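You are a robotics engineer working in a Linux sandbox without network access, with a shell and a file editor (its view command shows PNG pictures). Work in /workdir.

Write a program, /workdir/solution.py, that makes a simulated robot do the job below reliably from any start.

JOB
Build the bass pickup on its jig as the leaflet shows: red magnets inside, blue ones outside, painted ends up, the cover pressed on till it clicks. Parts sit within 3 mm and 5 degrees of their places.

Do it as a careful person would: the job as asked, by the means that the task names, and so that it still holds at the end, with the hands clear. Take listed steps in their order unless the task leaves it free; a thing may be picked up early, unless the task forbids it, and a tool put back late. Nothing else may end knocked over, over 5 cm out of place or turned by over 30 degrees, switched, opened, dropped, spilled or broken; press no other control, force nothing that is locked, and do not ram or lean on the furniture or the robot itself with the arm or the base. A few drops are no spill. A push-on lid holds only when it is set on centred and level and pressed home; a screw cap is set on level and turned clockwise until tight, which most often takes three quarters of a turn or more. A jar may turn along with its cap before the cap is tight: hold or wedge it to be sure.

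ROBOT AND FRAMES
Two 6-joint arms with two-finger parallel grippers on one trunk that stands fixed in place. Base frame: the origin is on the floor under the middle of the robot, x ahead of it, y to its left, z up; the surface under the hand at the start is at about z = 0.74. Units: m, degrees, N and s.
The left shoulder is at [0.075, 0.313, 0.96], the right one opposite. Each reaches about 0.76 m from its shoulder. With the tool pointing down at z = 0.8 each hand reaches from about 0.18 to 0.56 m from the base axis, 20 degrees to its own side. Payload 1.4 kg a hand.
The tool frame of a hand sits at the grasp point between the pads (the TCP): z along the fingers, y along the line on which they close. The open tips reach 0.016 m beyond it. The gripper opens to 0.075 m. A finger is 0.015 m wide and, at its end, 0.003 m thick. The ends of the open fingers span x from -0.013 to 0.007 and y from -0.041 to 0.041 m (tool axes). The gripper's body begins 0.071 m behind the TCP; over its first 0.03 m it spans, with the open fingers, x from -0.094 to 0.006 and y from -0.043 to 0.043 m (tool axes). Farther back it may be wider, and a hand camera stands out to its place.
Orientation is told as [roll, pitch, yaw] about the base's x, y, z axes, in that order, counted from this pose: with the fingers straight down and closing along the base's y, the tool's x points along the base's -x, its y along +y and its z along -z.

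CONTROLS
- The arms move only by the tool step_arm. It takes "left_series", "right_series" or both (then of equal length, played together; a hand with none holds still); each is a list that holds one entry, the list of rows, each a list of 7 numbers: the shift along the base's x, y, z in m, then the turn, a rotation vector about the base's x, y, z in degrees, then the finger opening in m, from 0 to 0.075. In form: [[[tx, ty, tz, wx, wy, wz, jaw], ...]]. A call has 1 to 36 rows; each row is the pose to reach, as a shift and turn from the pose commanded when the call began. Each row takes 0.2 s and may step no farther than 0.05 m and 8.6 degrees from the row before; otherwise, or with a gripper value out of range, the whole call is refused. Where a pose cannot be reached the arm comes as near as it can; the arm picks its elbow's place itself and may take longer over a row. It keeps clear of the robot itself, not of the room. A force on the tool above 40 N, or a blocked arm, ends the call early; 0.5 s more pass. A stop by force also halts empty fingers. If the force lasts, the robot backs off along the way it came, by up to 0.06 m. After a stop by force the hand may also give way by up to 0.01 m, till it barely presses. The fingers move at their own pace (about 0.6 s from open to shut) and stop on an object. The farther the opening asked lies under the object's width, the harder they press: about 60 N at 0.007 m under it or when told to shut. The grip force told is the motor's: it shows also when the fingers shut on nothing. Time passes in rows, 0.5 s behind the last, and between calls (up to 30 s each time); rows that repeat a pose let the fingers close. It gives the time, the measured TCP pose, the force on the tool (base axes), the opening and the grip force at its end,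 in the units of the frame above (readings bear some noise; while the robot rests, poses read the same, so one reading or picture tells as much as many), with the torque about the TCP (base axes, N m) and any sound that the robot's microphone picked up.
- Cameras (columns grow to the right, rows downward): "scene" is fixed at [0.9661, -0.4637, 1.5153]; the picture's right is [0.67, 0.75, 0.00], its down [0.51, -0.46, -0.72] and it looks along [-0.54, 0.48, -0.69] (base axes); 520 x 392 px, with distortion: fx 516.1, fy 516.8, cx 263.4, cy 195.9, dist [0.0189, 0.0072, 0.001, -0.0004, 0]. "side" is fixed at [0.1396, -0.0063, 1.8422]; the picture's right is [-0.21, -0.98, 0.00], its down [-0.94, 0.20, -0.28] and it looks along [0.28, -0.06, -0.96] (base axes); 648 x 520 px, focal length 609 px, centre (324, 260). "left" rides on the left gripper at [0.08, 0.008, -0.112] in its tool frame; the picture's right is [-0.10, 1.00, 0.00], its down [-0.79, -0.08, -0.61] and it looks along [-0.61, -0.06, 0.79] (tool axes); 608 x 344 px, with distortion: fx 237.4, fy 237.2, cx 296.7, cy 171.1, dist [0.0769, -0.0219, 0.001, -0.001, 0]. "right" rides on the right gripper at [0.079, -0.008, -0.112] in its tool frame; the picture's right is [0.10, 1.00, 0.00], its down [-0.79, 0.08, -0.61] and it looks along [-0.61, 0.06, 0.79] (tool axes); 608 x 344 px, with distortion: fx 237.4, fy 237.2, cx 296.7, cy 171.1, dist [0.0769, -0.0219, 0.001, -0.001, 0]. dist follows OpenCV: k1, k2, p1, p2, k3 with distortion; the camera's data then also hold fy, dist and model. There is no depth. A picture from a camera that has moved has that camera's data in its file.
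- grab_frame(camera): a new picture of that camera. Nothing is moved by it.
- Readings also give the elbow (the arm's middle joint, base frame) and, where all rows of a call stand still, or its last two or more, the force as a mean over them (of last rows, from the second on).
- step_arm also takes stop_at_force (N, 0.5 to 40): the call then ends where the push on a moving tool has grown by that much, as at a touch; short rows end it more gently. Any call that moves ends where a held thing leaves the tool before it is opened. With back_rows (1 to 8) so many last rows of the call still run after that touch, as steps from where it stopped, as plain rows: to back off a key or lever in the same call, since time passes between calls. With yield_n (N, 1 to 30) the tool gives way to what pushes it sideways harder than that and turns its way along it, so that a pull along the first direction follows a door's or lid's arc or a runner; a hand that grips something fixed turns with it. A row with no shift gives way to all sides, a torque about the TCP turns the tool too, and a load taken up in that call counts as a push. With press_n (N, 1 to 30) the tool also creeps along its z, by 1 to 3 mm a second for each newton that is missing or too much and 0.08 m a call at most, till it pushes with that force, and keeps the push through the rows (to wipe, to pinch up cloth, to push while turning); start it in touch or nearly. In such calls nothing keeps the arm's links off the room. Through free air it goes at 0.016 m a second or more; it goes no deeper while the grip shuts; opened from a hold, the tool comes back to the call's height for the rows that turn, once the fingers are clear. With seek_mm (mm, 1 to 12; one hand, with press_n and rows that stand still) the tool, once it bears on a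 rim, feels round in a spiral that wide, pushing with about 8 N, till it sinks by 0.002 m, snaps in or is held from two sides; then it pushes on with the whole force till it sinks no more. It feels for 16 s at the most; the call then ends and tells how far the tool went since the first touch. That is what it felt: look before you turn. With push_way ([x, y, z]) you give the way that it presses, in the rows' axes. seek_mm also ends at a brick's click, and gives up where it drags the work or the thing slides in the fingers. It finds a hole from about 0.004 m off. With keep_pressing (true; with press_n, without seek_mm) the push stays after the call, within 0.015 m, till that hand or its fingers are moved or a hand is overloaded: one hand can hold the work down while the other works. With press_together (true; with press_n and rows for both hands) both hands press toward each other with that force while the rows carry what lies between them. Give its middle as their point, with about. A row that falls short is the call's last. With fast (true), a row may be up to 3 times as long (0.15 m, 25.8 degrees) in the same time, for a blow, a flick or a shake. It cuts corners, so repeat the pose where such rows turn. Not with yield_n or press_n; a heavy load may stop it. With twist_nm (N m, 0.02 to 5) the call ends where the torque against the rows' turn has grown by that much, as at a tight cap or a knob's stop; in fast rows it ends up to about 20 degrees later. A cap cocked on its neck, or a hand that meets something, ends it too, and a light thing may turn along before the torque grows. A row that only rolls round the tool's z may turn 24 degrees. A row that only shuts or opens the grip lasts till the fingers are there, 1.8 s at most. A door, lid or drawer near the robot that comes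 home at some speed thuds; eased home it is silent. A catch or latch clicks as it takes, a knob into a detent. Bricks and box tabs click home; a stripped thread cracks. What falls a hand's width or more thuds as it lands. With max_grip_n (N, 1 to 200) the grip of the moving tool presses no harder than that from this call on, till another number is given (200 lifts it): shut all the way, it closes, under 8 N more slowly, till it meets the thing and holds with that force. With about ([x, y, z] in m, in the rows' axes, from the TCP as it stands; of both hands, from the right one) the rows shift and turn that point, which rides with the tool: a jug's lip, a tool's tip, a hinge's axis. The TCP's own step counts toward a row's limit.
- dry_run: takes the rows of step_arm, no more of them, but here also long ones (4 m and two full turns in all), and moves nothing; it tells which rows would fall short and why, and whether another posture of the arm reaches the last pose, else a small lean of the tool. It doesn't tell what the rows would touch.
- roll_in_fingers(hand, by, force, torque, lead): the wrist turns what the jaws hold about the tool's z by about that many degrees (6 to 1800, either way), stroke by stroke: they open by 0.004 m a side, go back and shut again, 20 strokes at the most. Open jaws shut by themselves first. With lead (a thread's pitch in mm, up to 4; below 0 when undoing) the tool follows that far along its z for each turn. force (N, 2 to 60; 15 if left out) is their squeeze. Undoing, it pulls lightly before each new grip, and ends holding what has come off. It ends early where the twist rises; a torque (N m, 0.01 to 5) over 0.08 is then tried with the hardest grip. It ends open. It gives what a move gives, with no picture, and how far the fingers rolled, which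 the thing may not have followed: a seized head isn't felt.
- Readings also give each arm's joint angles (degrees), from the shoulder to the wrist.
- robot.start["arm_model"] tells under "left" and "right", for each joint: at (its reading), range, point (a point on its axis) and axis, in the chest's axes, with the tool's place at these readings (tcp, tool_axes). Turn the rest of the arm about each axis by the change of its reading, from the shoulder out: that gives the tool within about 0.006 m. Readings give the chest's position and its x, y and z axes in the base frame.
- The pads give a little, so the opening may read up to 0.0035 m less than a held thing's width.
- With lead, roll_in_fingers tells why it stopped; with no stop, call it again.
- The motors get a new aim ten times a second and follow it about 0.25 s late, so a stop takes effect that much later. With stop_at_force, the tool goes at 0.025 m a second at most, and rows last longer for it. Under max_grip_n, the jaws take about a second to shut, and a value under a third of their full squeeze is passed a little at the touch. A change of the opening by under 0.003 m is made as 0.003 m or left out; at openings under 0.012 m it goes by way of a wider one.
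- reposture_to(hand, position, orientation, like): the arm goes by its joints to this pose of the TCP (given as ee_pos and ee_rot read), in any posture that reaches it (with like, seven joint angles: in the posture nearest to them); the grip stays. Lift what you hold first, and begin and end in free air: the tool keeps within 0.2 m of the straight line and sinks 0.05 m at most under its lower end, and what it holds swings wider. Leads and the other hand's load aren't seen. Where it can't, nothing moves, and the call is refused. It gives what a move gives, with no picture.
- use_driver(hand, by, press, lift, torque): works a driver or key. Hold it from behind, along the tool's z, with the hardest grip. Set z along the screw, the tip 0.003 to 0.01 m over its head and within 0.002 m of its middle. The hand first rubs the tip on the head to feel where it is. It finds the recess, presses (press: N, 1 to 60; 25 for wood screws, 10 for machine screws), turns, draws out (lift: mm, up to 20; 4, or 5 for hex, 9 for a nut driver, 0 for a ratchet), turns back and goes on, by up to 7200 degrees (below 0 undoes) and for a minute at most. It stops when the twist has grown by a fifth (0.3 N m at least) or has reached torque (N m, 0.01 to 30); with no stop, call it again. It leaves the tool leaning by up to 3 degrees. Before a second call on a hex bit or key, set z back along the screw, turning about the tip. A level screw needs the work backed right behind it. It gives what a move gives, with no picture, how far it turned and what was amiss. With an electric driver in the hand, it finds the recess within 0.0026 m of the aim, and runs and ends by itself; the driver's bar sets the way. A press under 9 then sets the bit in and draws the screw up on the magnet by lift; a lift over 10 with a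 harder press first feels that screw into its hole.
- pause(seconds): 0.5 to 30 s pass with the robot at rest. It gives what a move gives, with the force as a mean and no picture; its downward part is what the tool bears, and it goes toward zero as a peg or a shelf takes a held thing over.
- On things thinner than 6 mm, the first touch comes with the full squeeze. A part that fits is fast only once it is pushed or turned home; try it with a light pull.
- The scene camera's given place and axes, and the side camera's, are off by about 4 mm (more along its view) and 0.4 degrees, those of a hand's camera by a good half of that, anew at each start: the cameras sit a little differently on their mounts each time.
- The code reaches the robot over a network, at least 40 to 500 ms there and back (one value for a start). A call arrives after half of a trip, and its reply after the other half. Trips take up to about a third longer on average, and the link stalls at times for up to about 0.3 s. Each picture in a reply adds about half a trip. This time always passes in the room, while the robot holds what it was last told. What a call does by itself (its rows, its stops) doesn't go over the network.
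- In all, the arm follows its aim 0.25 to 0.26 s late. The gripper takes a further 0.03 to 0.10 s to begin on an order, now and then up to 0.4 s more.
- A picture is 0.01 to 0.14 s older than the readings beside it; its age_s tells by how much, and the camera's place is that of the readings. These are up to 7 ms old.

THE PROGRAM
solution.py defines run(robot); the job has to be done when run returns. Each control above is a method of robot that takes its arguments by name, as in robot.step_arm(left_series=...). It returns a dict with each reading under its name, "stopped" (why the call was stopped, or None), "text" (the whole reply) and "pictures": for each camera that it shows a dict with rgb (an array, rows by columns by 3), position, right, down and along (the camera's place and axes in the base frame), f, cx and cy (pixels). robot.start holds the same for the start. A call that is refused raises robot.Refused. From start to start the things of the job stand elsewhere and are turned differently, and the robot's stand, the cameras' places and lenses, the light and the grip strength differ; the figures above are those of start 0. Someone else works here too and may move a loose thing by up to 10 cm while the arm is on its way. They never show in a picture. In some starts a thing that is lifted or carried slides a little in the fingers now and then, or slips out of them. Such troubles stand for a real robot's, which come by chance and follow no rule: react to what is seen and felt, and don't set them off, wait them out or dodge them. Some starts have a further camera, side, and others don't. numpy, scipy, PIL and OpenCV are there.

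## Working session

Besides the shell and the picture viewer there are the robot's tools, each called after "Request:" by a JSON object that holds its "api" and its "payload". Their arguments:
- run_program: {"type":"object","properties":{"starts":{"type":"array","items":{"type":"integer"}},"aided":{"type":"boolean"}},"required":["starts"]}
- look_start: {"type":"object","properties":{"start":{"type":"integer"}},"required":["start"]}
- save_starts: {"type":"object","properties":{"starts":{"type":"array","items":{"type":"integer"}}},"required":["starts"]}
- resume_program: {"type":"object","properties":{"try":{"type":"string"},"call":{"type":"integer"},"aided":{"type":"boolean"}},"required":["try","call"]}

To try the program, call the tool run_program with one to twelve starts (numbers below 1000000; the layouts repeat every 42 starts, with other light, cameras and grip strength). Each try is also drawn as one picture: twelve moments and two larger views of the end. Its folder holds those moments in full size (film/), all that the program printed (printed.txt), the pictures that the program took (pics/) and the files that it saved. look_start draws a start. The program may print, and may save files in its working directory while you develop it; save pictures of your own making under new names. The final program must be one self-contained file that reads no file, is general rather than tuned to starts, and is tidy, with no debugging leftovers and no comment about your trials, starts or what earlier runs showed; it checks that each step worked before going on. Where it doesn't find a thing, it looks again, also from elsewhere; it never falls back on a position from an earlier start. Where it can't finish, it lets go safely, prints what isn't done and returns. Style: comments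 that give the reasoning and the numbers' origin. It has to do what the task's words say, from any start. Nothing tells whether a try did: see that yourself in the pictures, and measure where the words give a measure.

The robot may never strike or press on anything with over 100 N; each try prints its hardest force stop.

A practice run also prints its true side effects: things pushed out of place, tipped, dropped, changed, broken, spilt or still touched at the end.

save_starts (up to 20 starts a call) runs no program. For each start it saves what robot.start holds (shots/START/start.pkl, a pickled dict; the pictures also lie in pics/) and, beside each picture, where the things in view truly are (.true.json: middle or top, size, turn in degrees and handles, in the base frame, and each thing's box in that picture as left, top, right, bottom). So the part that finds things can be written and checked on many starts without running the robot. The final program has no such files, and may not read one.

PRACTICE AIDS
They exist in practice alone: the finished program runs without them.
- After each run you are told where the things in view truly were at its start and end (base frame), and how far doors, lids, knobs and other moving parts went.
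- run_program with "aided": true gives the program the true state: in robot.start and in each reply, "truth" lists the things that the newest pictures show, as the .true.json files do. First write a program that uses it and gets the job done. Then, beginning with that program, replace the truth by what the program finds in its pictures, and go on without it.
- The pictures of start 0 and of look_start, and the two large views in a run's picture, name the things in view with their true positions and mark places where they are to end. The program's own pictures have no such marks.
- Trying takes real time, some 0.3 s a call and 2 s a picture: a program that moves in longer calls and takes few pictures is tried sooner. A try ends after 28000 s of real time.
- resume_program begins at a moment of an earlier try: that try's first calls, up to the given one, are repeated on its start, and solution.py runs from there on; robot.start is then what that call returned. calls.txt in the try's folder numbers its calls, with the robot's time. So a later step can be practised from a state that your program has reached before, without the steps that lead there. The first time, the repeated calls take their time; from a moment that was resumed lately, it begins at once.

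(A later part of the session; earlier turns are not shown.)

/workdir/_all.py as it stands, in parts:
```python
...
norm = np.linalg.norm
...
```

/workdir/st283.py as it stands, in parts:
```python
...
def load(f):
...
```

```bash
cd /workdir && cat > m52.py <<'E'
import json,glob,numpy as np,cv2,sys
def tiles(run,target,lo,hi,maxd=0.33,size=(110,80),cols=5,limit=30,out='m52.png'):
    fs=sorted(glob.glob(f'runs/{run}/pics/*.json'),key=lambda f:int(f.split('/')[-1].split('_')[0]))
    T=[]
    for f in fs:
        n=int(f.split('/')[-1].split('_')[0])
        if not lo<=n<=hi: continue
        j=json.load(open(f)); 
        d=np.array(target)-j['position']
        c=np.array([d@j['right'],d@j['down'],d@j['along']])
        if c[2]<=0 or np.linalg.norm(d)>maxd: continue
        x,y=c[:2]/c[2]; r=x*x+y*y; k=1+j['dist'][0]*r+j['dist'][1]*r*r
        u=j['cx']+j['f']*x*k; v=j['cy']+j['f']*y*k
        if not(10<u<598 and 10<v<334): continue
        im=cv2.imread(f[:-5]+'.png')
        t=cv2.getRectSubPix(im,size,(float(u),float(v)))
        t=cv2.resize(t,(275,200),interpolation=cv2.INTER_CUBIC)
        cv2.putText(t,f'{f.split("/")[-1][:-5]} {np.linalg.norm(d)*1000:.0f}',(5,18),0,.5,(0,255,255),2)
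        T.append(t)
    print(len(T)); T=T[:limit]
    while len(T)%cols: T.append(np.zeros_like(T[0]))
    cv2.imwrite(out,np.vstack([np.hstack(T[i:i+cols]) for i in range(0,len(T),cols)]))
if __name__=='__main__':
    tiles('052_start364',[.47,-.01,.75],160,520,limit=30)
E
python m52.py; python - <<'E'
import cv2,numpy as np,glob
fs=sorted(glob.glob('/workdir/runs/052_start364/film/*.png'))
print(fs, cv2.imread(fs[0]).shape)
T=[]
for f in [fs[i] for i in (0,3,4,5,6,11)]:
    im=cv2.imread(f); t=cv2.resize(im[100:250,130:290],(480,450),interpolation=cv2.INTER_CUBIC); cv2.putText(t,f.split('/')[-1],(5,18),0,.6,(0,255,255),2); T.append(t)
cv2.imwrite('/workdir/m52b.png',np.vstack([np.hstack(T[:3]),np.hstack(T[3:])]))
E
```

```text
48
['/workdir/runs/052_start364/film/00_0s.png', '/workdir/runs/052_start364/film/01_74s.png', '/workdir/runs/052_start364/film/02_117s.png', '/workdir/runs/052_start364/film/03_234s.png', '/workdir/runs/052_start364/film/04_356s.png', '/workdir/runs/052_start364/film/05_576s.png', '/workdir/runs/052_start364/film/06_797s.png', '/workdir/runs/052_start364/film/07_1157s.png', '/workdir/runs/052_start364/film/08_1356s.png', '/workdir/runs/052_start364/film/09_1678s.png', '/workdir/runs/052_start364/film/10_1967s.png', '/workdir/runs/052_start364/film/11_2321s.png'] (400, 640, 3)
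```

View /workdir/m52.png

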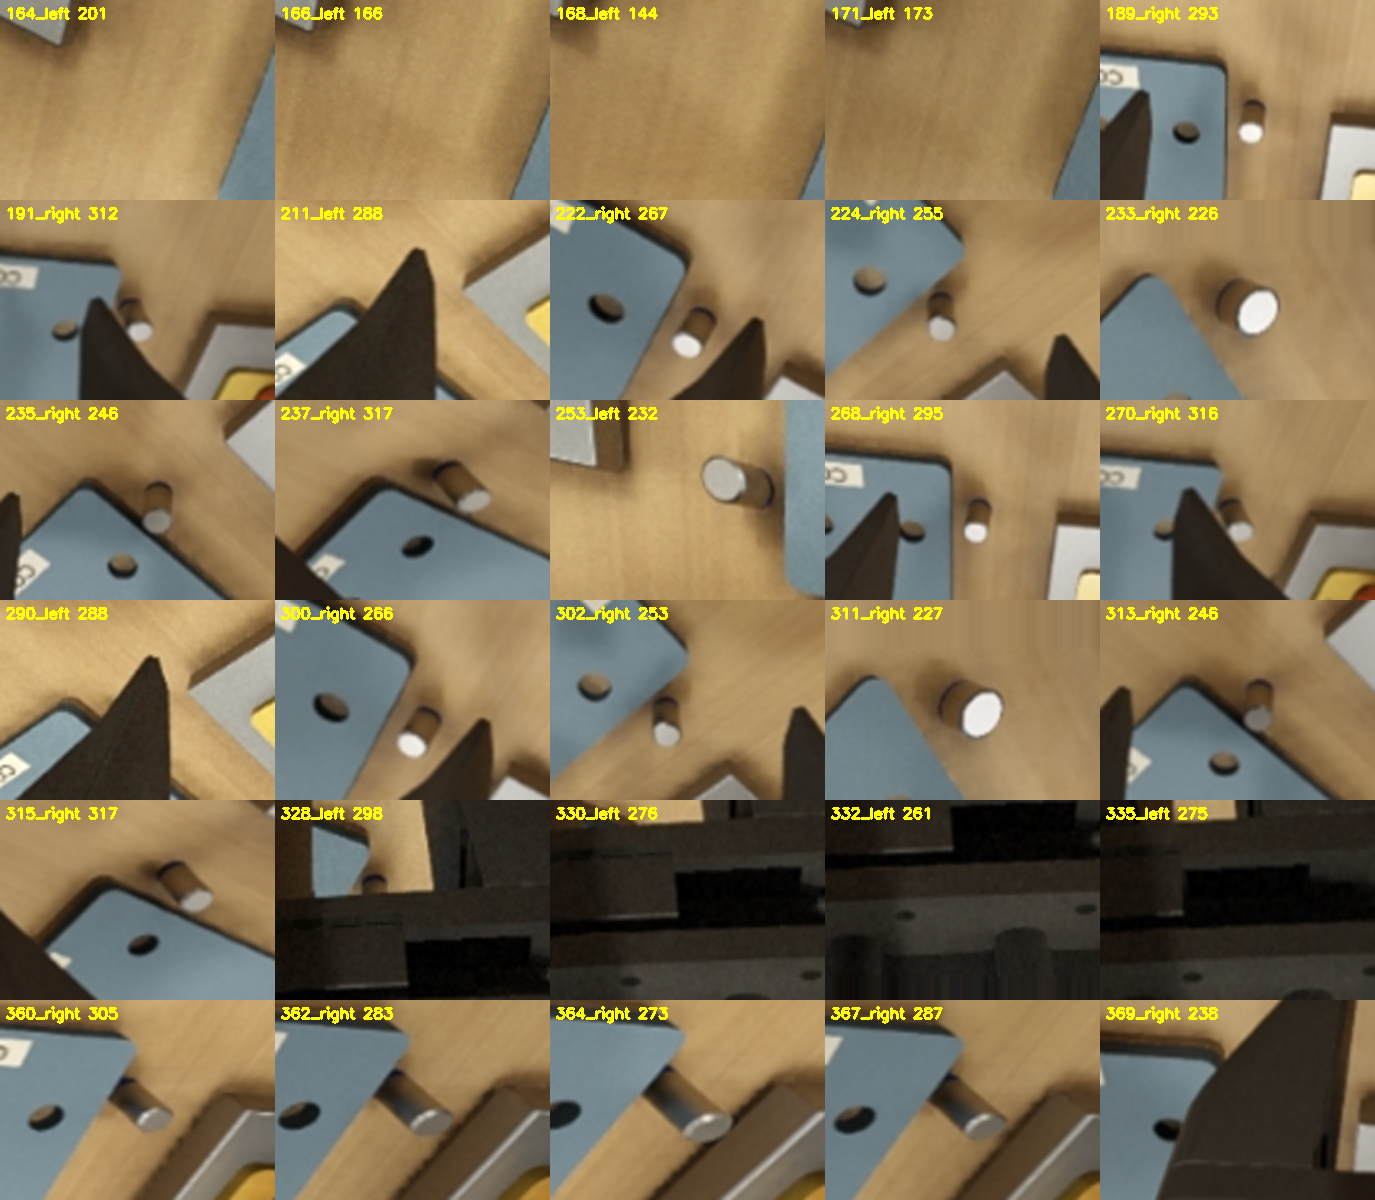

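View /workdir/m52b.png

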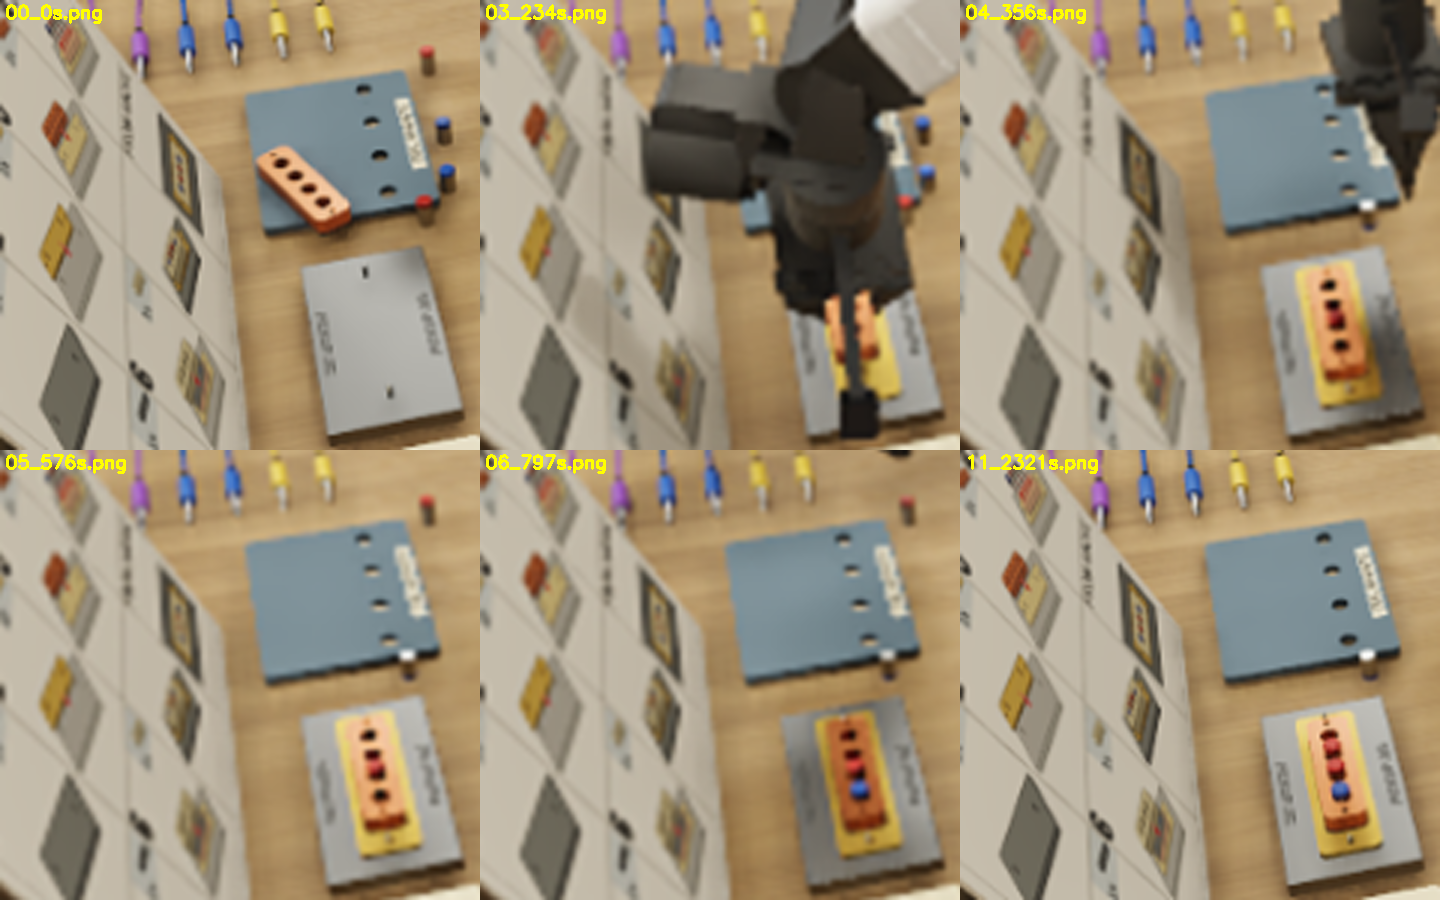

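```bash
cd /workdir && ls src && cat build.sh && sed -n 1,31p solution.py && sed -n 110,290p solution.py
```

```text
1_base.py
2_view.py
2b_belief.py
3_arm.py
4_world.py
5_plan.py
6_job.py
#!/bin/bash
# build.sh [final]: concatenates the pieces into solution.py (with the logging wrapper unless final)
cd /workdir
if [ "$1" = final ]; then cat src/[0-9]*.py | grep -v -E '^ *note(_fit|_swell)?\(' > solution.py; else cat src/[0-9]*.py devwrap.py > solution.py; fi
python3 -m py_compile solution.py && wc -l solution.py
"""Builds the bass pickup on its jig: baseplate, coil, magnets, top plate, cover.

The holes leave about 0.3 mm of play and their lead-ins catch about 1 mm, while the arms'
readings are off by degrees and their joints stick and slip. So every part is measured by its
edges in a hand camera, and a held part is steered onto its seat as both are seen in one picture.

Lengths are in mm and angles in radians; they are converted only where the robot is called.
Poses are 4x4 matrices. A "twist" is a small move (shift, turn) in the moved thing's own axes.
"""
import re
from contextlib import suppress
from itertools import product

import cv2
import numpy as np
from scipy.linalg import block_diag
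from scipy.ndimage import gaussian_filter1d
from scipy.spatial.transform import Rotation

DEG = np.pi / 180
TABLE = 740.0                       # height of the table top, from the task
UP = np.array([0.0, 0.0, 1.0])
inv = np.linalg.inv
norm = np.linalg.norm


class Trouble(Exception):
    """A step did not work out; the message says what was noticed."""


# ---------------------------------------------------------------- geometry
    along it and z is up. Each point has the edge's direction and the normals of the two faces
    that meet there, which tell from where the edge is seen. skin: points, with normals, that
    show its tint; halo: points just outside its outline, which should not."""

    def __init__(self, size, colour, corner=0.0, kind="plate"):
        self.size, self.colour, self.corner = np.array(size, float), colour, corner
        self.kind = kind            # "plate", or for a magnet "upright" or "lying"
        self.holes, self.posts, self.in_air, self.tint = [], [], self, colour
        self.tipping = None         # if it lies the wrong way up: a pose from which it falls over rightly
        self.swell = 0.15           # pixels by which blur may move the whole outline in or out
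        self.edges, self.skin, self.halo = np.zeros((0, 17)), np.zeros((0, 6)), np.zeros((0, 6))

    def add_edge(self, points, along, face_a, face_b, crease=True, depth=0.0):
        """crease: shows also where both faces are in sight. depth: height of the wall under
        (or, below 0, over) the edge, whose other rim blurs into it when seen from above."""
        columns = [np.broadcast_to(c, points.shape) for c in (points, along, face_a, face_b, -depth * UP)]
        extra = np.tile([float(crease), float(depth < 0)], (len(points), 1))
        self.edges = np.vstack([self.edges, np.hstack(columns + [extra])])

    def add_rim(self, points, normals, height, depth, crease, foot_shows):
        along = np.cross(UP, normals)
        self.add_edge(points + height * UP, along, UP, normals, crease, depth)
        if foot_shows:
            self.add_edge(points, along, -UP, normals, False, -depth)

    def fallen(self, tint, tipping):
        """Makes this the shape of a fallen part, which is righted by a turn about x or y (degrees)."""
        pose = rigid(turn=np.array(tipping + (0,)) * DEG)
        self.tint, self.tipping = tint, lifted(pose, -apply(pose, self.corners())[:, 2].min())
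        return self

    def width_in(self, grasp):
        """Its size along the line on which the fingers close, with the tool at that pose in its axes."""
        return self.size[np.abs(grasp[..., :3, 1]).argmax(-1)]

    def corners(self, margin=0.0):
        half = self.size[:2] / 2 + margin
        return np.array([(a * half[0], b * half[1], z) for a in (-1, 1) for b in (-1, 1) for z in (0, self.size[2])])


def ring(count):
    angles = (np.arange(count) + 0.5) * 2 * np.pi / count
    return np.c_[np.cos(angles), np.sin(angles), np.zeros(count)]


def rectangle(length, width, corner, pitch):
    """Points round a rectangle with round corners, and the outward normal at each."""
    inner = np.array([length / 2 - corner, width / 2 - corner, 0])
    normals = [ring(12)] if corner else []
    points = [np.sign(n) * inner + n * corner for n in normals]
    for axis in (0, 1):
        count = max(int(2 * inner[1 - axis] / pitch), min(7, int(inner[1 - axis])))
        run = np.outer((np.arange(count) + 0.5) / count * 2 - 1, np.eye(3)[1 - axis] * inner[1 - axis])
        for outward in (np.eye(3)[axis], -np.eye(3)[axis]):
            points.append(run + outward * (inner[axis] + corner))
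            normals.append(np.tile(outward, (count, 1)))
    return np.vstack(points), np.vstack(normals)


def slab(size, corner, colour, holes=(), posts=(), shaded=True):
    """A plate with round corners, holes (x, y, radius) and posts on its top (x, y, length,
    width, height). shaded: its walls look unlike its top."""
    shape = Shape(size, colour, corner)
    shape.holes, shape.posts = holes, posts
    length, width, height = size
    points, normals = rectangle(length, width, corner, length / 36)
    shape.halo = np.vstack([np.c_[points + margin * normals + z * UP, way * normals][start::4]
                            for margin, start in ((3, 0), (9, 2)) for z, way in ((0, 1), (height, -1))])
    shape.add_rim(points, normals, height, shaded * height, shaded, True)
    for x, y, radius in holes:
        outward = ring(14 if radius > 4 else 6)
        shape.add_rim(outward * radius + (x, y, 0), -outward, height, 0, shaded, not shaded)
    for x, y, long, wide, high in posts:
        if wide > 5:                # a pin is too thin for its two sides to be told apart
            points, normals = rectangle(long, wide, 0, 8)
            shape.add_rim(points + (x, y, 0), normals, height + high, 0, True, False)
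    shape.skin = np.array([(x, y, height, *UP) for x in np.linspace(3 - length / 2, length / 2 - 3, 12)
                           for y in np.linspace(3 - width / 2, width / 2 - 3, 4)
                           if all(np.hypot(x - a, y - b) > radius + 1.5 for a, b, radius in holes)])
    return shape


def rod(length, colour, foot_shows=False, side_points=0):
    """A magnet: 12 mm thick, its painted end 4.6 mm long with a 1.2 mm chamfer."""
    shape = Shape((12, 12, length), colour, 6, "upright")
    shape.swell, out = 0.5, ring(24)
    along, slope = np.cross(UP, out), (out + UP) / np.sqrt(2)
    shape.add_edge(out * 4.8 + length * UP, along, UP, slope, False)
    aslant = out - 0.45 * UP        # only from such a slant does the end's shade change at this ring
    shape.add_edge(out * 4.2 + length * UP, along, aslant, aslant)
    shape.add_edge(out * 6 + (length - 1.2) * UP, along, slope, out, False)
    shape.add_edge(out * 6 + (length - 4.6) * UP, along, out, out)
    for radius, height in [(6, length - 2.9)] + [(5.6, height) for height in np.linspace(1.5, length - 6, side_points)]:
        shape.add_edge(out * radius + height * UP, UP, out + 0.13 * along, out - 0.13 * along, False)
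    if foot_shows:
        shape.add_edge(out * 5.5, along, -UP, out, False)
    shape.skin = np.vstack([np.c_[out * 3 + length * UP, out * 0 + UP], np.c_[out * 6 + (length - 2.5) * UP, out]])
    shape.halo = np.vstack([np.c_[out * 8 + (length - 7) * UP, out], np.c_[out * 8 + length * UP, -out]])
    return shape


def upright_rod(length, colour):
    """Upright, the bare steel mirrors the table and gives no edges to trust. In the air its
    foot stands out from what is behind it."""
    shape = rod(length, colour)
    shape.in_air = rod(length, colour, foot_shows=True)
    return shape


def lying_rod(length, colour):
    """On its side, with the painted end toward -x, its steel mirrors the ceiling. That shows which
    way it points, and tells it from other things of its paint's colour.
    The hand can lean by under 40 degrees either way at the table, so it is let go 14 degrees
    short of upright, on its foot's rim. It would topple from 23 degrees on; from 14 it rights itself."""
    shape, pose = rod(length, colour, foot_shows=True, side_points=16), rigid((length / 2, 0, 6), (0, -np.pi / 2, 0))
    shape.size, shape.corner, shape.kind = shape.size[::-1], 0.0, "lying"
    shape.edges[:, :15] = (shape.edges[:, :15].reshape(-1, 3) @ pose[:3, :3].T).reshape(-1, 15)
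    shape.edges[:, :3] += pose[:3, 3]
    bare = np.linspace(7 - length / 2, length / 2 - 2, 6)
    shape.skin = np.array([(x, y, 11.6, *UP) for x in bare for y in (-1.5, 0, 1.5)])
    shape.halo = np.array([(x, y, 8, *UP) for x in bare for y in (-10, 10)]
                          + [(x, y, 11.6, *UP) for x in (2 - length / 2, length / 2 + 4) for y in (-2, 0, 2)])
    return shape.fallen("steel", (0, 76))


def postures(plate, under, hollow=False):
    """How a thick plate may lie after a fall: upright, upside down or on its side. It topples on
    from 102 degrees end over end and from 38 degrees sideways, so it is turned some 10 more."""
    length, width, height = plate.size
    over = slab(plate.size, plate.corner, plate.colour, [] if hollow else plate.holes)
    if hollow:
        points, normals = rectangle(length - 5.4, width - 5.4, plate.corner - 2.7, length / 36)
        over.add_rim(points, -normals, height, 0, True, False)
    on_side = slab((length, height, width), 0, plate.colour)
    return [plate, over.fallen(under, (0, 112)), on_side.fallen(plate.colour, (50, 0))]


# Sizes are as measured on the parts; the leaflet gives the order and the colours.
BORES = (-29.25, -9.75, 9.75, 29.25)
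MAGNET_ROW = ("blue", "red", "red", "blue")
JIG = slab((159.3, 88.6, 15), 0, "grey", posts=[(x, 0, 4, 4, 12) for x in (-58, 58)])
BASEPLATE = slab((130.2, 42.2, 5), 5.4, "brass", [(x, 0, 2.25) for x in (-58, 58)],
                 posts=[(x, 0, 3.5, 3.5, 10) for x in (-42, 42)])
COIL = slab((94.6, 29.25, 14), 7.6, "copper", [(x, 0, 6.15) for x in BORES] + [(x, 0, 1.95) for x in (-42, 42)])
TOP_PLATE = slab((96, 30, 4), 6.35, "black", [(x, 0, 6.5) for x in BORES], shaded=False)
COVER = slab((103, 37.1, 21), 5.3, "cream", [(x, 0, 6.75) for x in BORES])
POSTURES = {"copper": postures(COIL, "black"), "cream": postures(COVER, "shaded cream", hollow=True)}
UPRIGHT_MAGNET = {"blue": upright_rod(23, "blue"), "red": upright_rod(26, "red")}
LYING_MAGNET = {"blue": lying_rod(23, "blue"), "red": lying_rod(26, "red")}
PLATE_BOARD = slab((200, 149.5, 10), 6.3, "slate", posts=[(-33, y, 121.6, 7.7, 7) for y in (-19.5, 31.4)])
MAGNET_BOARD = slab((170, 135, 12), 6.7, "slate", [(x, -30, 6.6) for x in (-66, -22, 22, 66)])
MAGNET_HOLE_DEPTH = 7.0
WEIGHT = {"brass": 2.3, "copper": 1.4, "black": 0.15, "cream": 0.25, "red": 0.2, "blue": 0.2}     # N

# Colours as logarithms relative to the table's wood, which takes out each camera's cast and gain.
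# The ranges are those measured on the parts, glare included. "Pink" is red + 0.65 blue: the
# wood's grain leaves it unchanged, so it tells pale brass and copper from the table.
COLOURS = {     # red/green, blue/green, pink, green
    "wood": ((-0.08, 0.13), (-0.16, 0.13), (-0.045, 0.06), (-0.8, 0.25)),
    "grey": ((-0.26, -0.08), (0.2, 0.46), (-0.02, 0.12), (-0.9, 0.6)),
    "paper": ((-0.26, -0.08), (0.16, 0.46), (-0.06, 0.12), (-0.6, 0.8)),
    "slate": ((-0.5, -0.24), (0.3, 0.6), (-0.15, 0.03), (-1.0, 0.2)),
    "brass": ((-0.17, 0.3), (-0.85, 0.19), (-0.5, -0.045), (-1.0, 0.7)),
    "copper": ((-0.1, 0.7), (-0.45, 0.3), (0.07, 0.5), (-1.5, 0.6)),
    "cream": ((-0.24, -0.09), (0.13, 0.33), (-0.06, 0.06), (0.06, 0.8)),
    "shaded cream": ((-0.24, -0.07), (-0.06, 0.33), (-0.1, 0.05), (-0.7, 0.8)),
    "steel": ((-0.24, -0.09), (0.2, 0.44), (0.01, 0.1), (-2.0, 0.6)),
    "black": ((-0.33, 0.0), (0.1, 0.55), (-0.1, 0.2), (-2.5, -0.6)),
    "red": ((0.2, 3.0), (0.05, 0.8), (0.42, 4.0), (-3.3, 0.2)),
    "blue": ((-2.0, -0.2), (0.62, 2.0), (-0.5, 0.5), (-2.5, 0.2)),
}
COLOUR_SOFTNESS = np.float32([0.03, 0.04, 0.02, 0.1])

# One finger in the tool's axes, measured from pictures of it, as cross-sections from the tip
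# back: z, x of its back edge, x of its front (camera) edge, thickness.
FINGER = np.array([(16, -9, 6, 2.9), (5, -14, 6, 4.9), (-11.3, -26, 6, 7.85), (-23, -39, 6, 12.7),
                   (-38, -60, 6, 19), (-50, -95, 7, 23.5), (-66, -95, 7, 25)], float)
TIP_CORNERS = np.array([(6.0, 0, 16), (-9, 0, 16)])     # the line on which the fingers end
FINGERTIP = TIP_CORNERS.mean(0)
```

```bash
cd /workdir && sed -n 420,620p solution.py; sed -n 1005,1131p solution.py
```

```text
        return cv2.erode(mask, np.ones((5, 5)), borderValue=0).astype(np.float32)

    def _tones(self, wood):
        """Each pixel's colour relative to the wood. The wood's hue is taken from a picture that
        is mostly table and then handed on; its brightness follows the camera's exposure."""
        red, green, blue = np.log(cv2.GaussianBlur(self.image, (0, 0), 0.7) + 4).transpose(2, 0, 1)
        tones = np.dstack([red - green, blue - green, green])
        open_tones = tones[self.clear > 0]
        if wood is None:
            wood = np.median(open_tones[open_tones[:, 0] - open_tones[:, 1] > 0.25], 0)
        wooden = open_tones[(np.abs(open_tones - wood) < (0.07, 0.12, 0.7)).all(1)]
        if len(wooden) > 5000:
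            wood = np.r_[wood[:2], np.percentile(wooden[:, 2], 65)]
        red, blue, green = (tones - wood).astype(np.float32).transpose(2, 0, 1)
        return np.dstack([red, blue, red + 0.65 * blue, green]), wood

    def likeness(self, colour):
        """How well each pixel matches a colour, from 0 to 1. One that is burnt out by glare only
        tells that its true colour is no bluer and no darker; if that suits, it matches by half."""
        if colour not in self._likeness:
            low, high = np.float32(COLOURS[colour]).T
            inside = np.minimum(self.tones - low, high - self.tones) / COLOUR_SOFTNESS
            possible = self.burnt * (self.tones[..., 1] > low[1]) * (self.tones[..., 3] < high[3])
            self._likeness[colour] = np.clip(0.5 + 0.5 * inside.min(2), 0.5 * possible, 1) * self.clear
        return self._likeness[colour]

    def shows(self, points, blockers=()):
        """Which points (camera axes) are in the picture and behind neither the gripper nor one
        of the blockers (shape, pose in the camera), each taken as a box."""
        shown = (sample(self.clear, self.project(points)) > 0.99) & (points[:, 2] > 30)
        shown &= (points[:, :2] ** 2).sum(1) < 2.9 * points[:, 2] ** 2
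        for shape, pose in blockers:
            back = inv(pose)
            rays = points @ back[:3, :3].T + 1e-9
            low, high = shape.corners(1.5)[[0, -1]] + [0.5 * UP, -0.7 * UP]
            a, b = (low - back[:3, 3]) / rays, (high - back[:3, 3]) / rays
            enter, leave = np.minimum(a, b).max(1), np.maximum(a, b).min(1)
            shown &= ~((enter < leave) & (enter < 1) & (leave > 0))
        return shown

    def outline(self, shape, pose, blockers=()):
        """The shape's edge points in sight: in its own axes, their pixels, the edge's normal in the
        picture, their weights, the share they make of all that face the camera, and the side of
        each normal that lies outside the shape."""
        local, along, face_a, face_b, wall = np.split(shape.edges[:, :15], 5, 1)
        crease, foot = shape.edges[:, 15:].T > 0
        to_eye = inv(pose)[:3, 3] - local
        sees_a, sees_b = (face_a * to_eye).sum(1) > 0, (face_b * to_eye).sum(1) > 0
        pixels = self.project(apply(pose, local))
        run = self.project(apply(pose, local + 0.1 * along)) - pixels
        normals = run[:, ::-1] * (1, -1) / (norm(run, axis=1, keepdims=True) + 1e-9)
        # Rims less than 3.5 pixels apart blur into one edge, which lies less surely at the upper one.
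        apart = np.abs(((self.project(apply(pose, local + wall)) - pixels) * normals).sum(1)) * sees_b
        merged = (apart < 3.5) & (apart > 0)
        weights = np.where(merged, 1 / (1 + (apart / 0.8) ** 2), np.where(foot, 0.3, 1.0))
        facing = ((sees_a != sees_b) | (sees_a & crease)) & ~(merged & foot)
        points = apply(pose, local)
        keep = facing & self.shows(points, blockers)
        beyond = self.project(apply(pose, local + face_a + face_b)) - pixels
        outward = np.sign((beyond * normals).sum(1)) * (sees_a != sees_b)
        return local[keep], pixels[keep], normals[keep], weights[keep], keep.sum() / max(facing.sum(), 1), outward[keep]

    def edge_offsets(self, pixels, normals, reach):
        """How far along each normal the likeliest edge lies, and its steepness (levels per pixel)."""
        offsets = np.arange(-reach - 3, reach + 3.01, 0.5)
        sideways = np.array([-1.0, 0.0, 1.0])[:, None, None] * (normals[:, ::-1] * (1, -1))
        lines = (pixels + sideways)[:, :, None] + offsets[:, None] * normals[:, None]
        profiles = sample(self.image, lines, cv2.INTER_CUBIC, cv2.BORDER_REPLICATE).mean(0)
        steep = 2 * norm(gaussian_filter1d(profiles, 1.4, axis=1, order=1), axis=2)[:, 5:-5]
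        offsets = offsets[6:-6]
        before, here, after = steep[:, :-2], steep[:, 1:-1], steep[:, 2:]
        peaks = here * ((here >= before) & (here > after))
        best = np.arange(len(pixels)), (peaks * np.exp(-0.5 * (offsets / reach) ** 2)).argmax(1)
        bend = np.minimum(before[best] - 2 * here[best] + after[best], -1e-6)
        return offsets[best[1]] + np.clip(0.25 * (before[best] - after[best]) / bend, -0.25, 0.25), peaks[best]

    def facing(self, surface, pose, blockers):
        """Those of the points (with normals) that are in sight."""
        points, normals = np.split(surface, 2, 1)
        return points[(((inv(pose)[:3, 3] - points) * normals).sum(1) > 0) & self.shows(apply(pose, points), blockers)]

    def colour_at(self, colour, poses, points):
        if colour is None or len(points) == 0:
            return 0.5
        return sample(self.likeness(colour), self.project(apply(poses, points))).mean(-1)

    def search(self, shape, pose, covariance, blockers):
        """The pose, within the covariance, that best fits the patch of colour and the blurred
        edges. Found by drawing many poses and narrowing in on the best of them. The colour
        pulls from afar and so leads at first; the edges are more exact and take over."""
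        random = np.random.default_rng(0)
        mean, scatter, stiffness = np.zeros(6), 1.5 * covariance, inv(covariance)
        for count, lead in zip((900, 600, 500, 400, 300, 300, 250, 200, 200, 150, 150, 150), np.linspace(1, 0.2, 12)):
            middle = pose @ from_twist(mean)
            local, _, normals = self.outline(shape, middle, blockers)[:3]
            if len(local) < 8:
                break
            local, (across, down) = local[::1 + len(local) // 110], normals[::1 + len(local) // 110].T
            twists = mean + random.standard_normal((count, 6)) @ np.linalg.cholesky(scatter).T
            poses = pose @ from_twist(twists)
            xx, xy, yy = np.moveaxis(sample(self.slopes, self.project(apply(poses, local))), -1, 0)
            steep = np.sqrt(np.abs(xx * across ** 2 + 2 * xy * across * down + yy * down ** 2))
            inside, outside = (self.colour_at(shape.tint, poses, self.facing(surface, middle, blockers))
                               for surface in (shape.skin, shape.halo))
            surprise = ((twists @ stiffness) * twists).sum(1)
            scores = (steep / (steep + 8)).mean(1) + lead * (inside - outside) - 0.004 * surprise
            best = twists[np.argsort(-scores)[:max(count // 20, 20)]]
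            mean, scatter = best.mean(0), 0.75 * np.cov(best.T) + 0.25 * scatter
        return pose @ from_twist(mean)

    def polish(self, shape, start, expected, covariance, blockers):
        """Robust least squares on the edges from the start pose, held toward the expected one.
        The outline's swell is a seventh unknown, lest it pass for nearness."""
        pose, nudges = start, np.eye(6) * [0.01, 0.01, 0.01, 1e-4, 1e-4, 1e-4]
        stiffness = block_diag(inv(covariance), shape.swell ** -2)
        for reach in (3.0, 2.0, 1.5, 1.5):
            local, pixels, normals, weights, seen, outward = self.outline(shape, pose, blockers)
            if len(local) < 8:
                return Fit(expected)
            offsets, steep = self.edge_offsets(pixels, normals, reach)
            moved = self.project(apply(pose @ from_twist(nudges), local)) - pixels
            slopes = np.c_[(moved * normals).sum(2).T / np.diag(nudges), outward]
            # Neighbouring points share their errors, so all together count as 30 of 0.25 pixel.
            trust = weights * np.clip((steep - 3) / 9, 0, 1) * min(1, 30 / len(local)) / 0.25 ** 2
            prior, change = np.r_[to_twist(inv(expected) @ pose), 0], np.zeros(7)
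            for width in reach * np.array([0.6, 0.4, 0.3, 0.25, 0.25]):
                robust = trust / (1 + ((offsets - slopes @ change) / width) ** 2)
                told = slopes.T @ (slopes * robust[:, None])
                change = np.linalg.solve(told + stiffness, slopes.T @ (robust * offsets) - stiffness @ prior)
            pose = pose @ from_twist(change[:6])
        information = told[:6, :6] - np.outer(told[6, :6], told[6, :6]) / (told + stiffness)[6, 6]
        found = (np.abs(offsets - slopes @ change) < 0.5 + 0.3 / np.sqrt(weights)) & (steep > 4)
        colour = self.colour_at(shape.tint, pose, self.facing(shape.skin, pose, blockers))
        return Fit(pose, information, np.average(found, weights=np.sqrt(weights)), colour, seen)

    def fit(self, shape, expected, covariance, blockers=()):
        """Measures a shape that is expected at a pose (camera axes) with that covariance. Its long
        sides fit wherever it lies along them, so a near fit is enough only within the polish's reach."""
        near = self.polish(shape, expected, expected, covariance, blockers)
        if near.seen == 0 or near.edges > 0.9 and np.trace(covariance[:3, :3]) < 3:
            return near
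        far = self.polish(shape, self.search(shape, expected, covariance, blockers), expected, covariance, blockers)
        return far if far.merit > near.merit else near

    def spots(self, colour):
        """The middles of lone patches of a colour that have about the size of a magnet's end, and
        a mask of those that are twice as long: the patch plugs nearby have the magnets' colours."""
        likeness = self.likeness(colour)
        count, labels, boxes, middles = cv2.connectedComponentsWithStats((likeness > 0.5).astype(np.uint8))
        spots, streaks = [], []
        for label in range(1, count):
            if boxes[label, 4] < 6:
                continue
            rows, columns = np.nonzero(labels == label)
            middle = self.ground(middles[label], TABLE + 18)
            sight = self.pose[:3, 3] - middle
            across = np.cross(sight, self.pose[:3, 1]) / norm(np.cross(sight, self.pose[:3, 1]))
            axes = self.pixels(middle + [across, np.cross(sight, across) / norm(sight)]) - middles[label]
            extent = 4 * np.sqrt(np.linalg.eigvalsh(np.cov((np.c_[columns, rows] @ inv(axes)).T)).clip(0))
            if 8 < extent[1] < 18 and extent[0] > 2.5:
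                spots.append(middles[label])
            elif extent[1] > 24:
                streaks.append(label)
        return np.array(spots).reshape(-1, 2), cv2.dilate(np.float32(np.isin(labels, streaks)), np.ones((3, 3)))


def top_view(views, colour, height):
    """A map of the table at a height: +1 where the views show the colour, -1 where they show
    bare wood, -0.3 for other things (which may lie on top) and 0 where none of them sees."""
    total, count = np.zeros(PLAN.shape[:2], np.float32), np.zeros(PLAN.shape[:2], np.float32)
    for view in views:
        pixels = view.pixels(np.dstack([PLAN, np.full(PLAN.shape[:2], height)]))
        total += sample(1.3 * view.likeness(colour) - 0.7 * view.likeness("wood") - 0.3 * view.clear, pixels)
        count += sample(view.clear, pixels)
    return total / np.maximum(count, 1)


def patches(views, shape, height, count, free=True):
    """The level poses at that height in which the shape's top best covers its tint, with
    something else all round it, best first. Their y points away from the robot, as the boards'
    does. free: the cells in which it may lie."""
    length, width, thickness = shape.size
    plan = np.where(free, top_view(views, shape.tint, height + thickness), -0.3)
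    radius = int((np.hypot(length, width) / 2 + 14) / PLAN_STEP)
    x, y = np.mgrid[-radius:radius + 1, -radius:radius + 1] * PLAN_STEP
    yaws, scores = np.arange(-180, 0, 7.5) * DEG, []
    for yaw in yaws:
        outside = np.maximum(np.abs(x * np.cos(yaw) + y * np.sin(yaw)) - length / 2,
                             np.abs(y * np.cos(yaw) - x * np.sin(yaw)) - width / 2)
        body, rim = (outside < -1) & (outside > -25), (outside > 2) & (outside < 12)
        scores.append(cv2.filter2D(plan, -1, body / body.sum(), borderType=cv2.BORDER_CONSTANT)
                      - cv2.filter2D(plan.clip(-0.4), -1, rim / rim.sum(), borderType=cv2.BORDER_CONSTANT))
    best, turn, found = np.max(scores, 0) * free, np.argmax(scores, 0), []
    while len(found) < count and best.max() > 0.25:
        cell = np.unravel_index(best.argmax(), best.shape)
        found.append(flat(*PLAN[cell], height, yaws[turn[cell]]))
        best[norm(PLAN - PLAN[cell], axis=2) < 0.8 * width] = 0
    return found


# ---------------------------------------------------------------- what is believed


# ---------------------------------------------------------------- the things on the table

# How far a thing may be from where it is put down in the belief (x, y, z in mm, then degrees).
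ANYWHERE_LEVEL = spread(40, 40, 0.2, 0.05, 0.05, 15)
GUESSED_LEVEL = spread(7, 7, 0.3, 0.2, 0.2, 5)          # from its patch of colour alone
GUESSED_LEANING = spread(7, 7, 6, 12, 10, 7)            # likewise, and perhaps propped on an edge
SIGHTED_LEVEL = spread(3, 3, 0.1, 0.05, 0.05, 2)        # from its edges, in one picture from afar
SIGHTED_LEANING = spread(2, 2, 3, 6, 4, 3)
SIGHTED_UPRIGHT = spread(2.5, 2.5, 0.5, 0.3, 0.3, 0.01)
SIGHTED_LYING = spread(1.5, 2, 0.4, 0.01, 0.5, 8)
BETWEEN_VIEWS = spread(1.5, 1.5, 1.5, 0.7, 0.7, 0.7)    # from where another picture shows it
SEATED = spread(0.25, 0.25, 0.2, 0.3, 0.1, 0.25)        # the play of a part on its pins
SEATED_LOOSELY = spread(0.8, 0.8, 0.2, 0.3, 0.1, 1)     # and on magnets, which have play themselves

LEFT_SHOULDER = (75, 313)               # x and y, from the task; the right one is opposite
REACH = 670                             # at the table, with the hand leant as far as it goes
STAND_EDGE = np.float32([160, 865])     # x and z up to which the robot keeps its hands off its stand


class Thing(Placed):
    def __init__(self, name, shape):
        self.name, self.shape = name, shape
        self.postures = [shape]     # the shapes in which it may be found
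        self.former = None          # its pose when it was lost sight of

    @property
    def heights(self):
        return apply(self.pose, self.shape.corners())[:, 2]

    def covers(self, places):
        """Which places lie over, in or under the thing."""
        return (np.abs((places - self.pose[:3, 3]) @ self.pose[:3, :2]) < self.shape.size[:2] / 2 + 3).all(-1)


class Bench:
    """What is known of the table and the things on it."""

    def __init__(self):
        self.belief = Belief()
        self.jig = Thing("jig", JIG)
        self.boards = [Thing("plate board", PLATE_BOARD), Thing("magnet board", MAGNET_BOARD)]
        self.plates = [Thing("baseplate", BASEPLATE), Thing("coil", COIL),
                       Thing("top plate", TOP_PLATE), Thing("cover", COVER)]
        self.magnets = [Thing(colour + " magnet", UPRIGHT_MAGNET[colour]) for colour in MAGNET_ROW]
        self.leaflet = None

    def known(self):
        return [thing for thing in [self.jig] + self.boards + self.plates + self.magnets if thing.pose is not None]

    def put(self, thing, pose, covariance, beside=None):
        """Notes a thing at a pose that is known, within the covariance, relative to another."""
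        sources = [(beside, carried(beside.pose, pose))] if beside else []
        thing.pose = pose
        self.belief.add(thing, covariance, *sources)

    def forget(self, thing):
        if thing.pose is not None:
            thing.former, thing.pose = thing.pose, None
            self.belief.drop(thing)

    def blockers(self, view, target=None):
        """What may hide the target from above: all but that which it lies on."""
        lowest = TABLE if target is None or target.pose is None else target.heights.min()
        return view.held + [(thing.shape, inv(view.pose) @ thing.pose) for thing in self.known()
                            if thing is not target and thing.heights.max() > lowest + 3]

    def on_table(self, places):
        """Which places a hand could reach, but for those behind the leaflet's face, whose drawings
        show the same parts."""
        inside = (norm(np.abs(places[..., :2]) - LEFT_SHOULDER, axis=-1) < REACH) & (places[..., 0] >= PLAN_X[0])
        return inside if self.leaflet is None else inside & ~self.leaflet.covers(places)

    def in_sight(self, view, places):
        return view.shows(apply(inv(view.pose), places), self.blockers(view))

    def measure(self, view, thing, start=None, slack=np.zeros((6, 6))):
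        """Measures a thing and learns from it, if it is found where it may be; returns the fit.
        start: where in the camera it was sighted. slack: how far it may have been moved."""
        expected, blockers = inv(view.pose) @ thing.pose, self.blockers(view, thing)
        covariance = self.belief.between(view, thing)[1] + slack
        if start is None:
            fit = view.fit(thing.shape, expected, covariance, blockers)
        else:
            fit = view.polish(thing.shape, start, expected, covariance, blockers)
        surprise = to_twist(inv(expected) @ fit.pose)
        fit.surprise = surprise @ np.linalg.solve(covariance, surprise)
        if fit.good:
            self.belief.loosen(thing, slack)
            self.belief.learn(view, thing, fit)
        return fit

    def sight_jig(self, view):
        """Looks for the jig all over a picture whose camera may be degrees off. The patch of
        colour gives the direction to it well, but not the distance. A corner of the leaflet or
        of a board can pass for a corner of the jig, so at first most of it must show, amid wood."""
        jig, fits = self.jig, []
        for guess in patches([view], JIG, TABLE, 3):
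            guess = inv(view.pose) @ guess
            away = np.r_[inv(guess)[:3, 3], 0, 0, 0]
            doubt = spread(5, 5, 2, 3, 3, 5) + np.outer(away, away) * 0.06 ** 2
            fits.append(view.fit(JIG, guess, doubt, self.blockers(view, jig)))
        for fit in sorted(fits, key=lambda fit: -fit.edges * fit.seen):
            if fit.good and fit.edges > 0.75 and fit.seen > 0.4:
                pose, wood = view.pose @ fit.pose, view.colour_at("wood", fit.pose, view.facing(JIG.halo, fit.pose, ()))
                if jig.pose is None and fit.edges > 0.85 and fit.seen > 0.65 and wood > 0.6:
                    self.put(jig, flat(*pose[:2, 3], TABLE, yaw_of(pose)), ANYWHERE_LEVEL)
                if jig.pose is not None and self.measure(view, jig, fit.pose).good:
                    return True
        return False

    def locate(self, views, shape, guess, covariance):
        """The poses near a guess that the nearest views find, each with how well they bear it out."""
        shown = [view.outline(shape, inv(view.pose) @ guess)[4] / norm((view.pose - guess)[:3, 3]) for view in views]
        nearest, found = [views[k] for k in np.argsort(shown)[::-1][:4] if shown[k] > 0], []
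        for view in nearest[:3]:
            fit = view.fit(shape, inv(view.pose) @ guess, covariance, self.blockers(view))
            pose, support = view.pose @ fit.pose, 0.0
            if fit.good and tilt_of(pose) < 38 * DEG:       # beyond that it would have toppled
                for other in nearest:
                    expected = inv(other.pose) @ pose
                    check = other.polish(shape, expected, expected, BETWEEN_VIEWS, self.blockers(other))
                    support += check.seen * (check.edges + 0.3 * check.colour - 0.6)
                found.append((support, pose))
        return found
```

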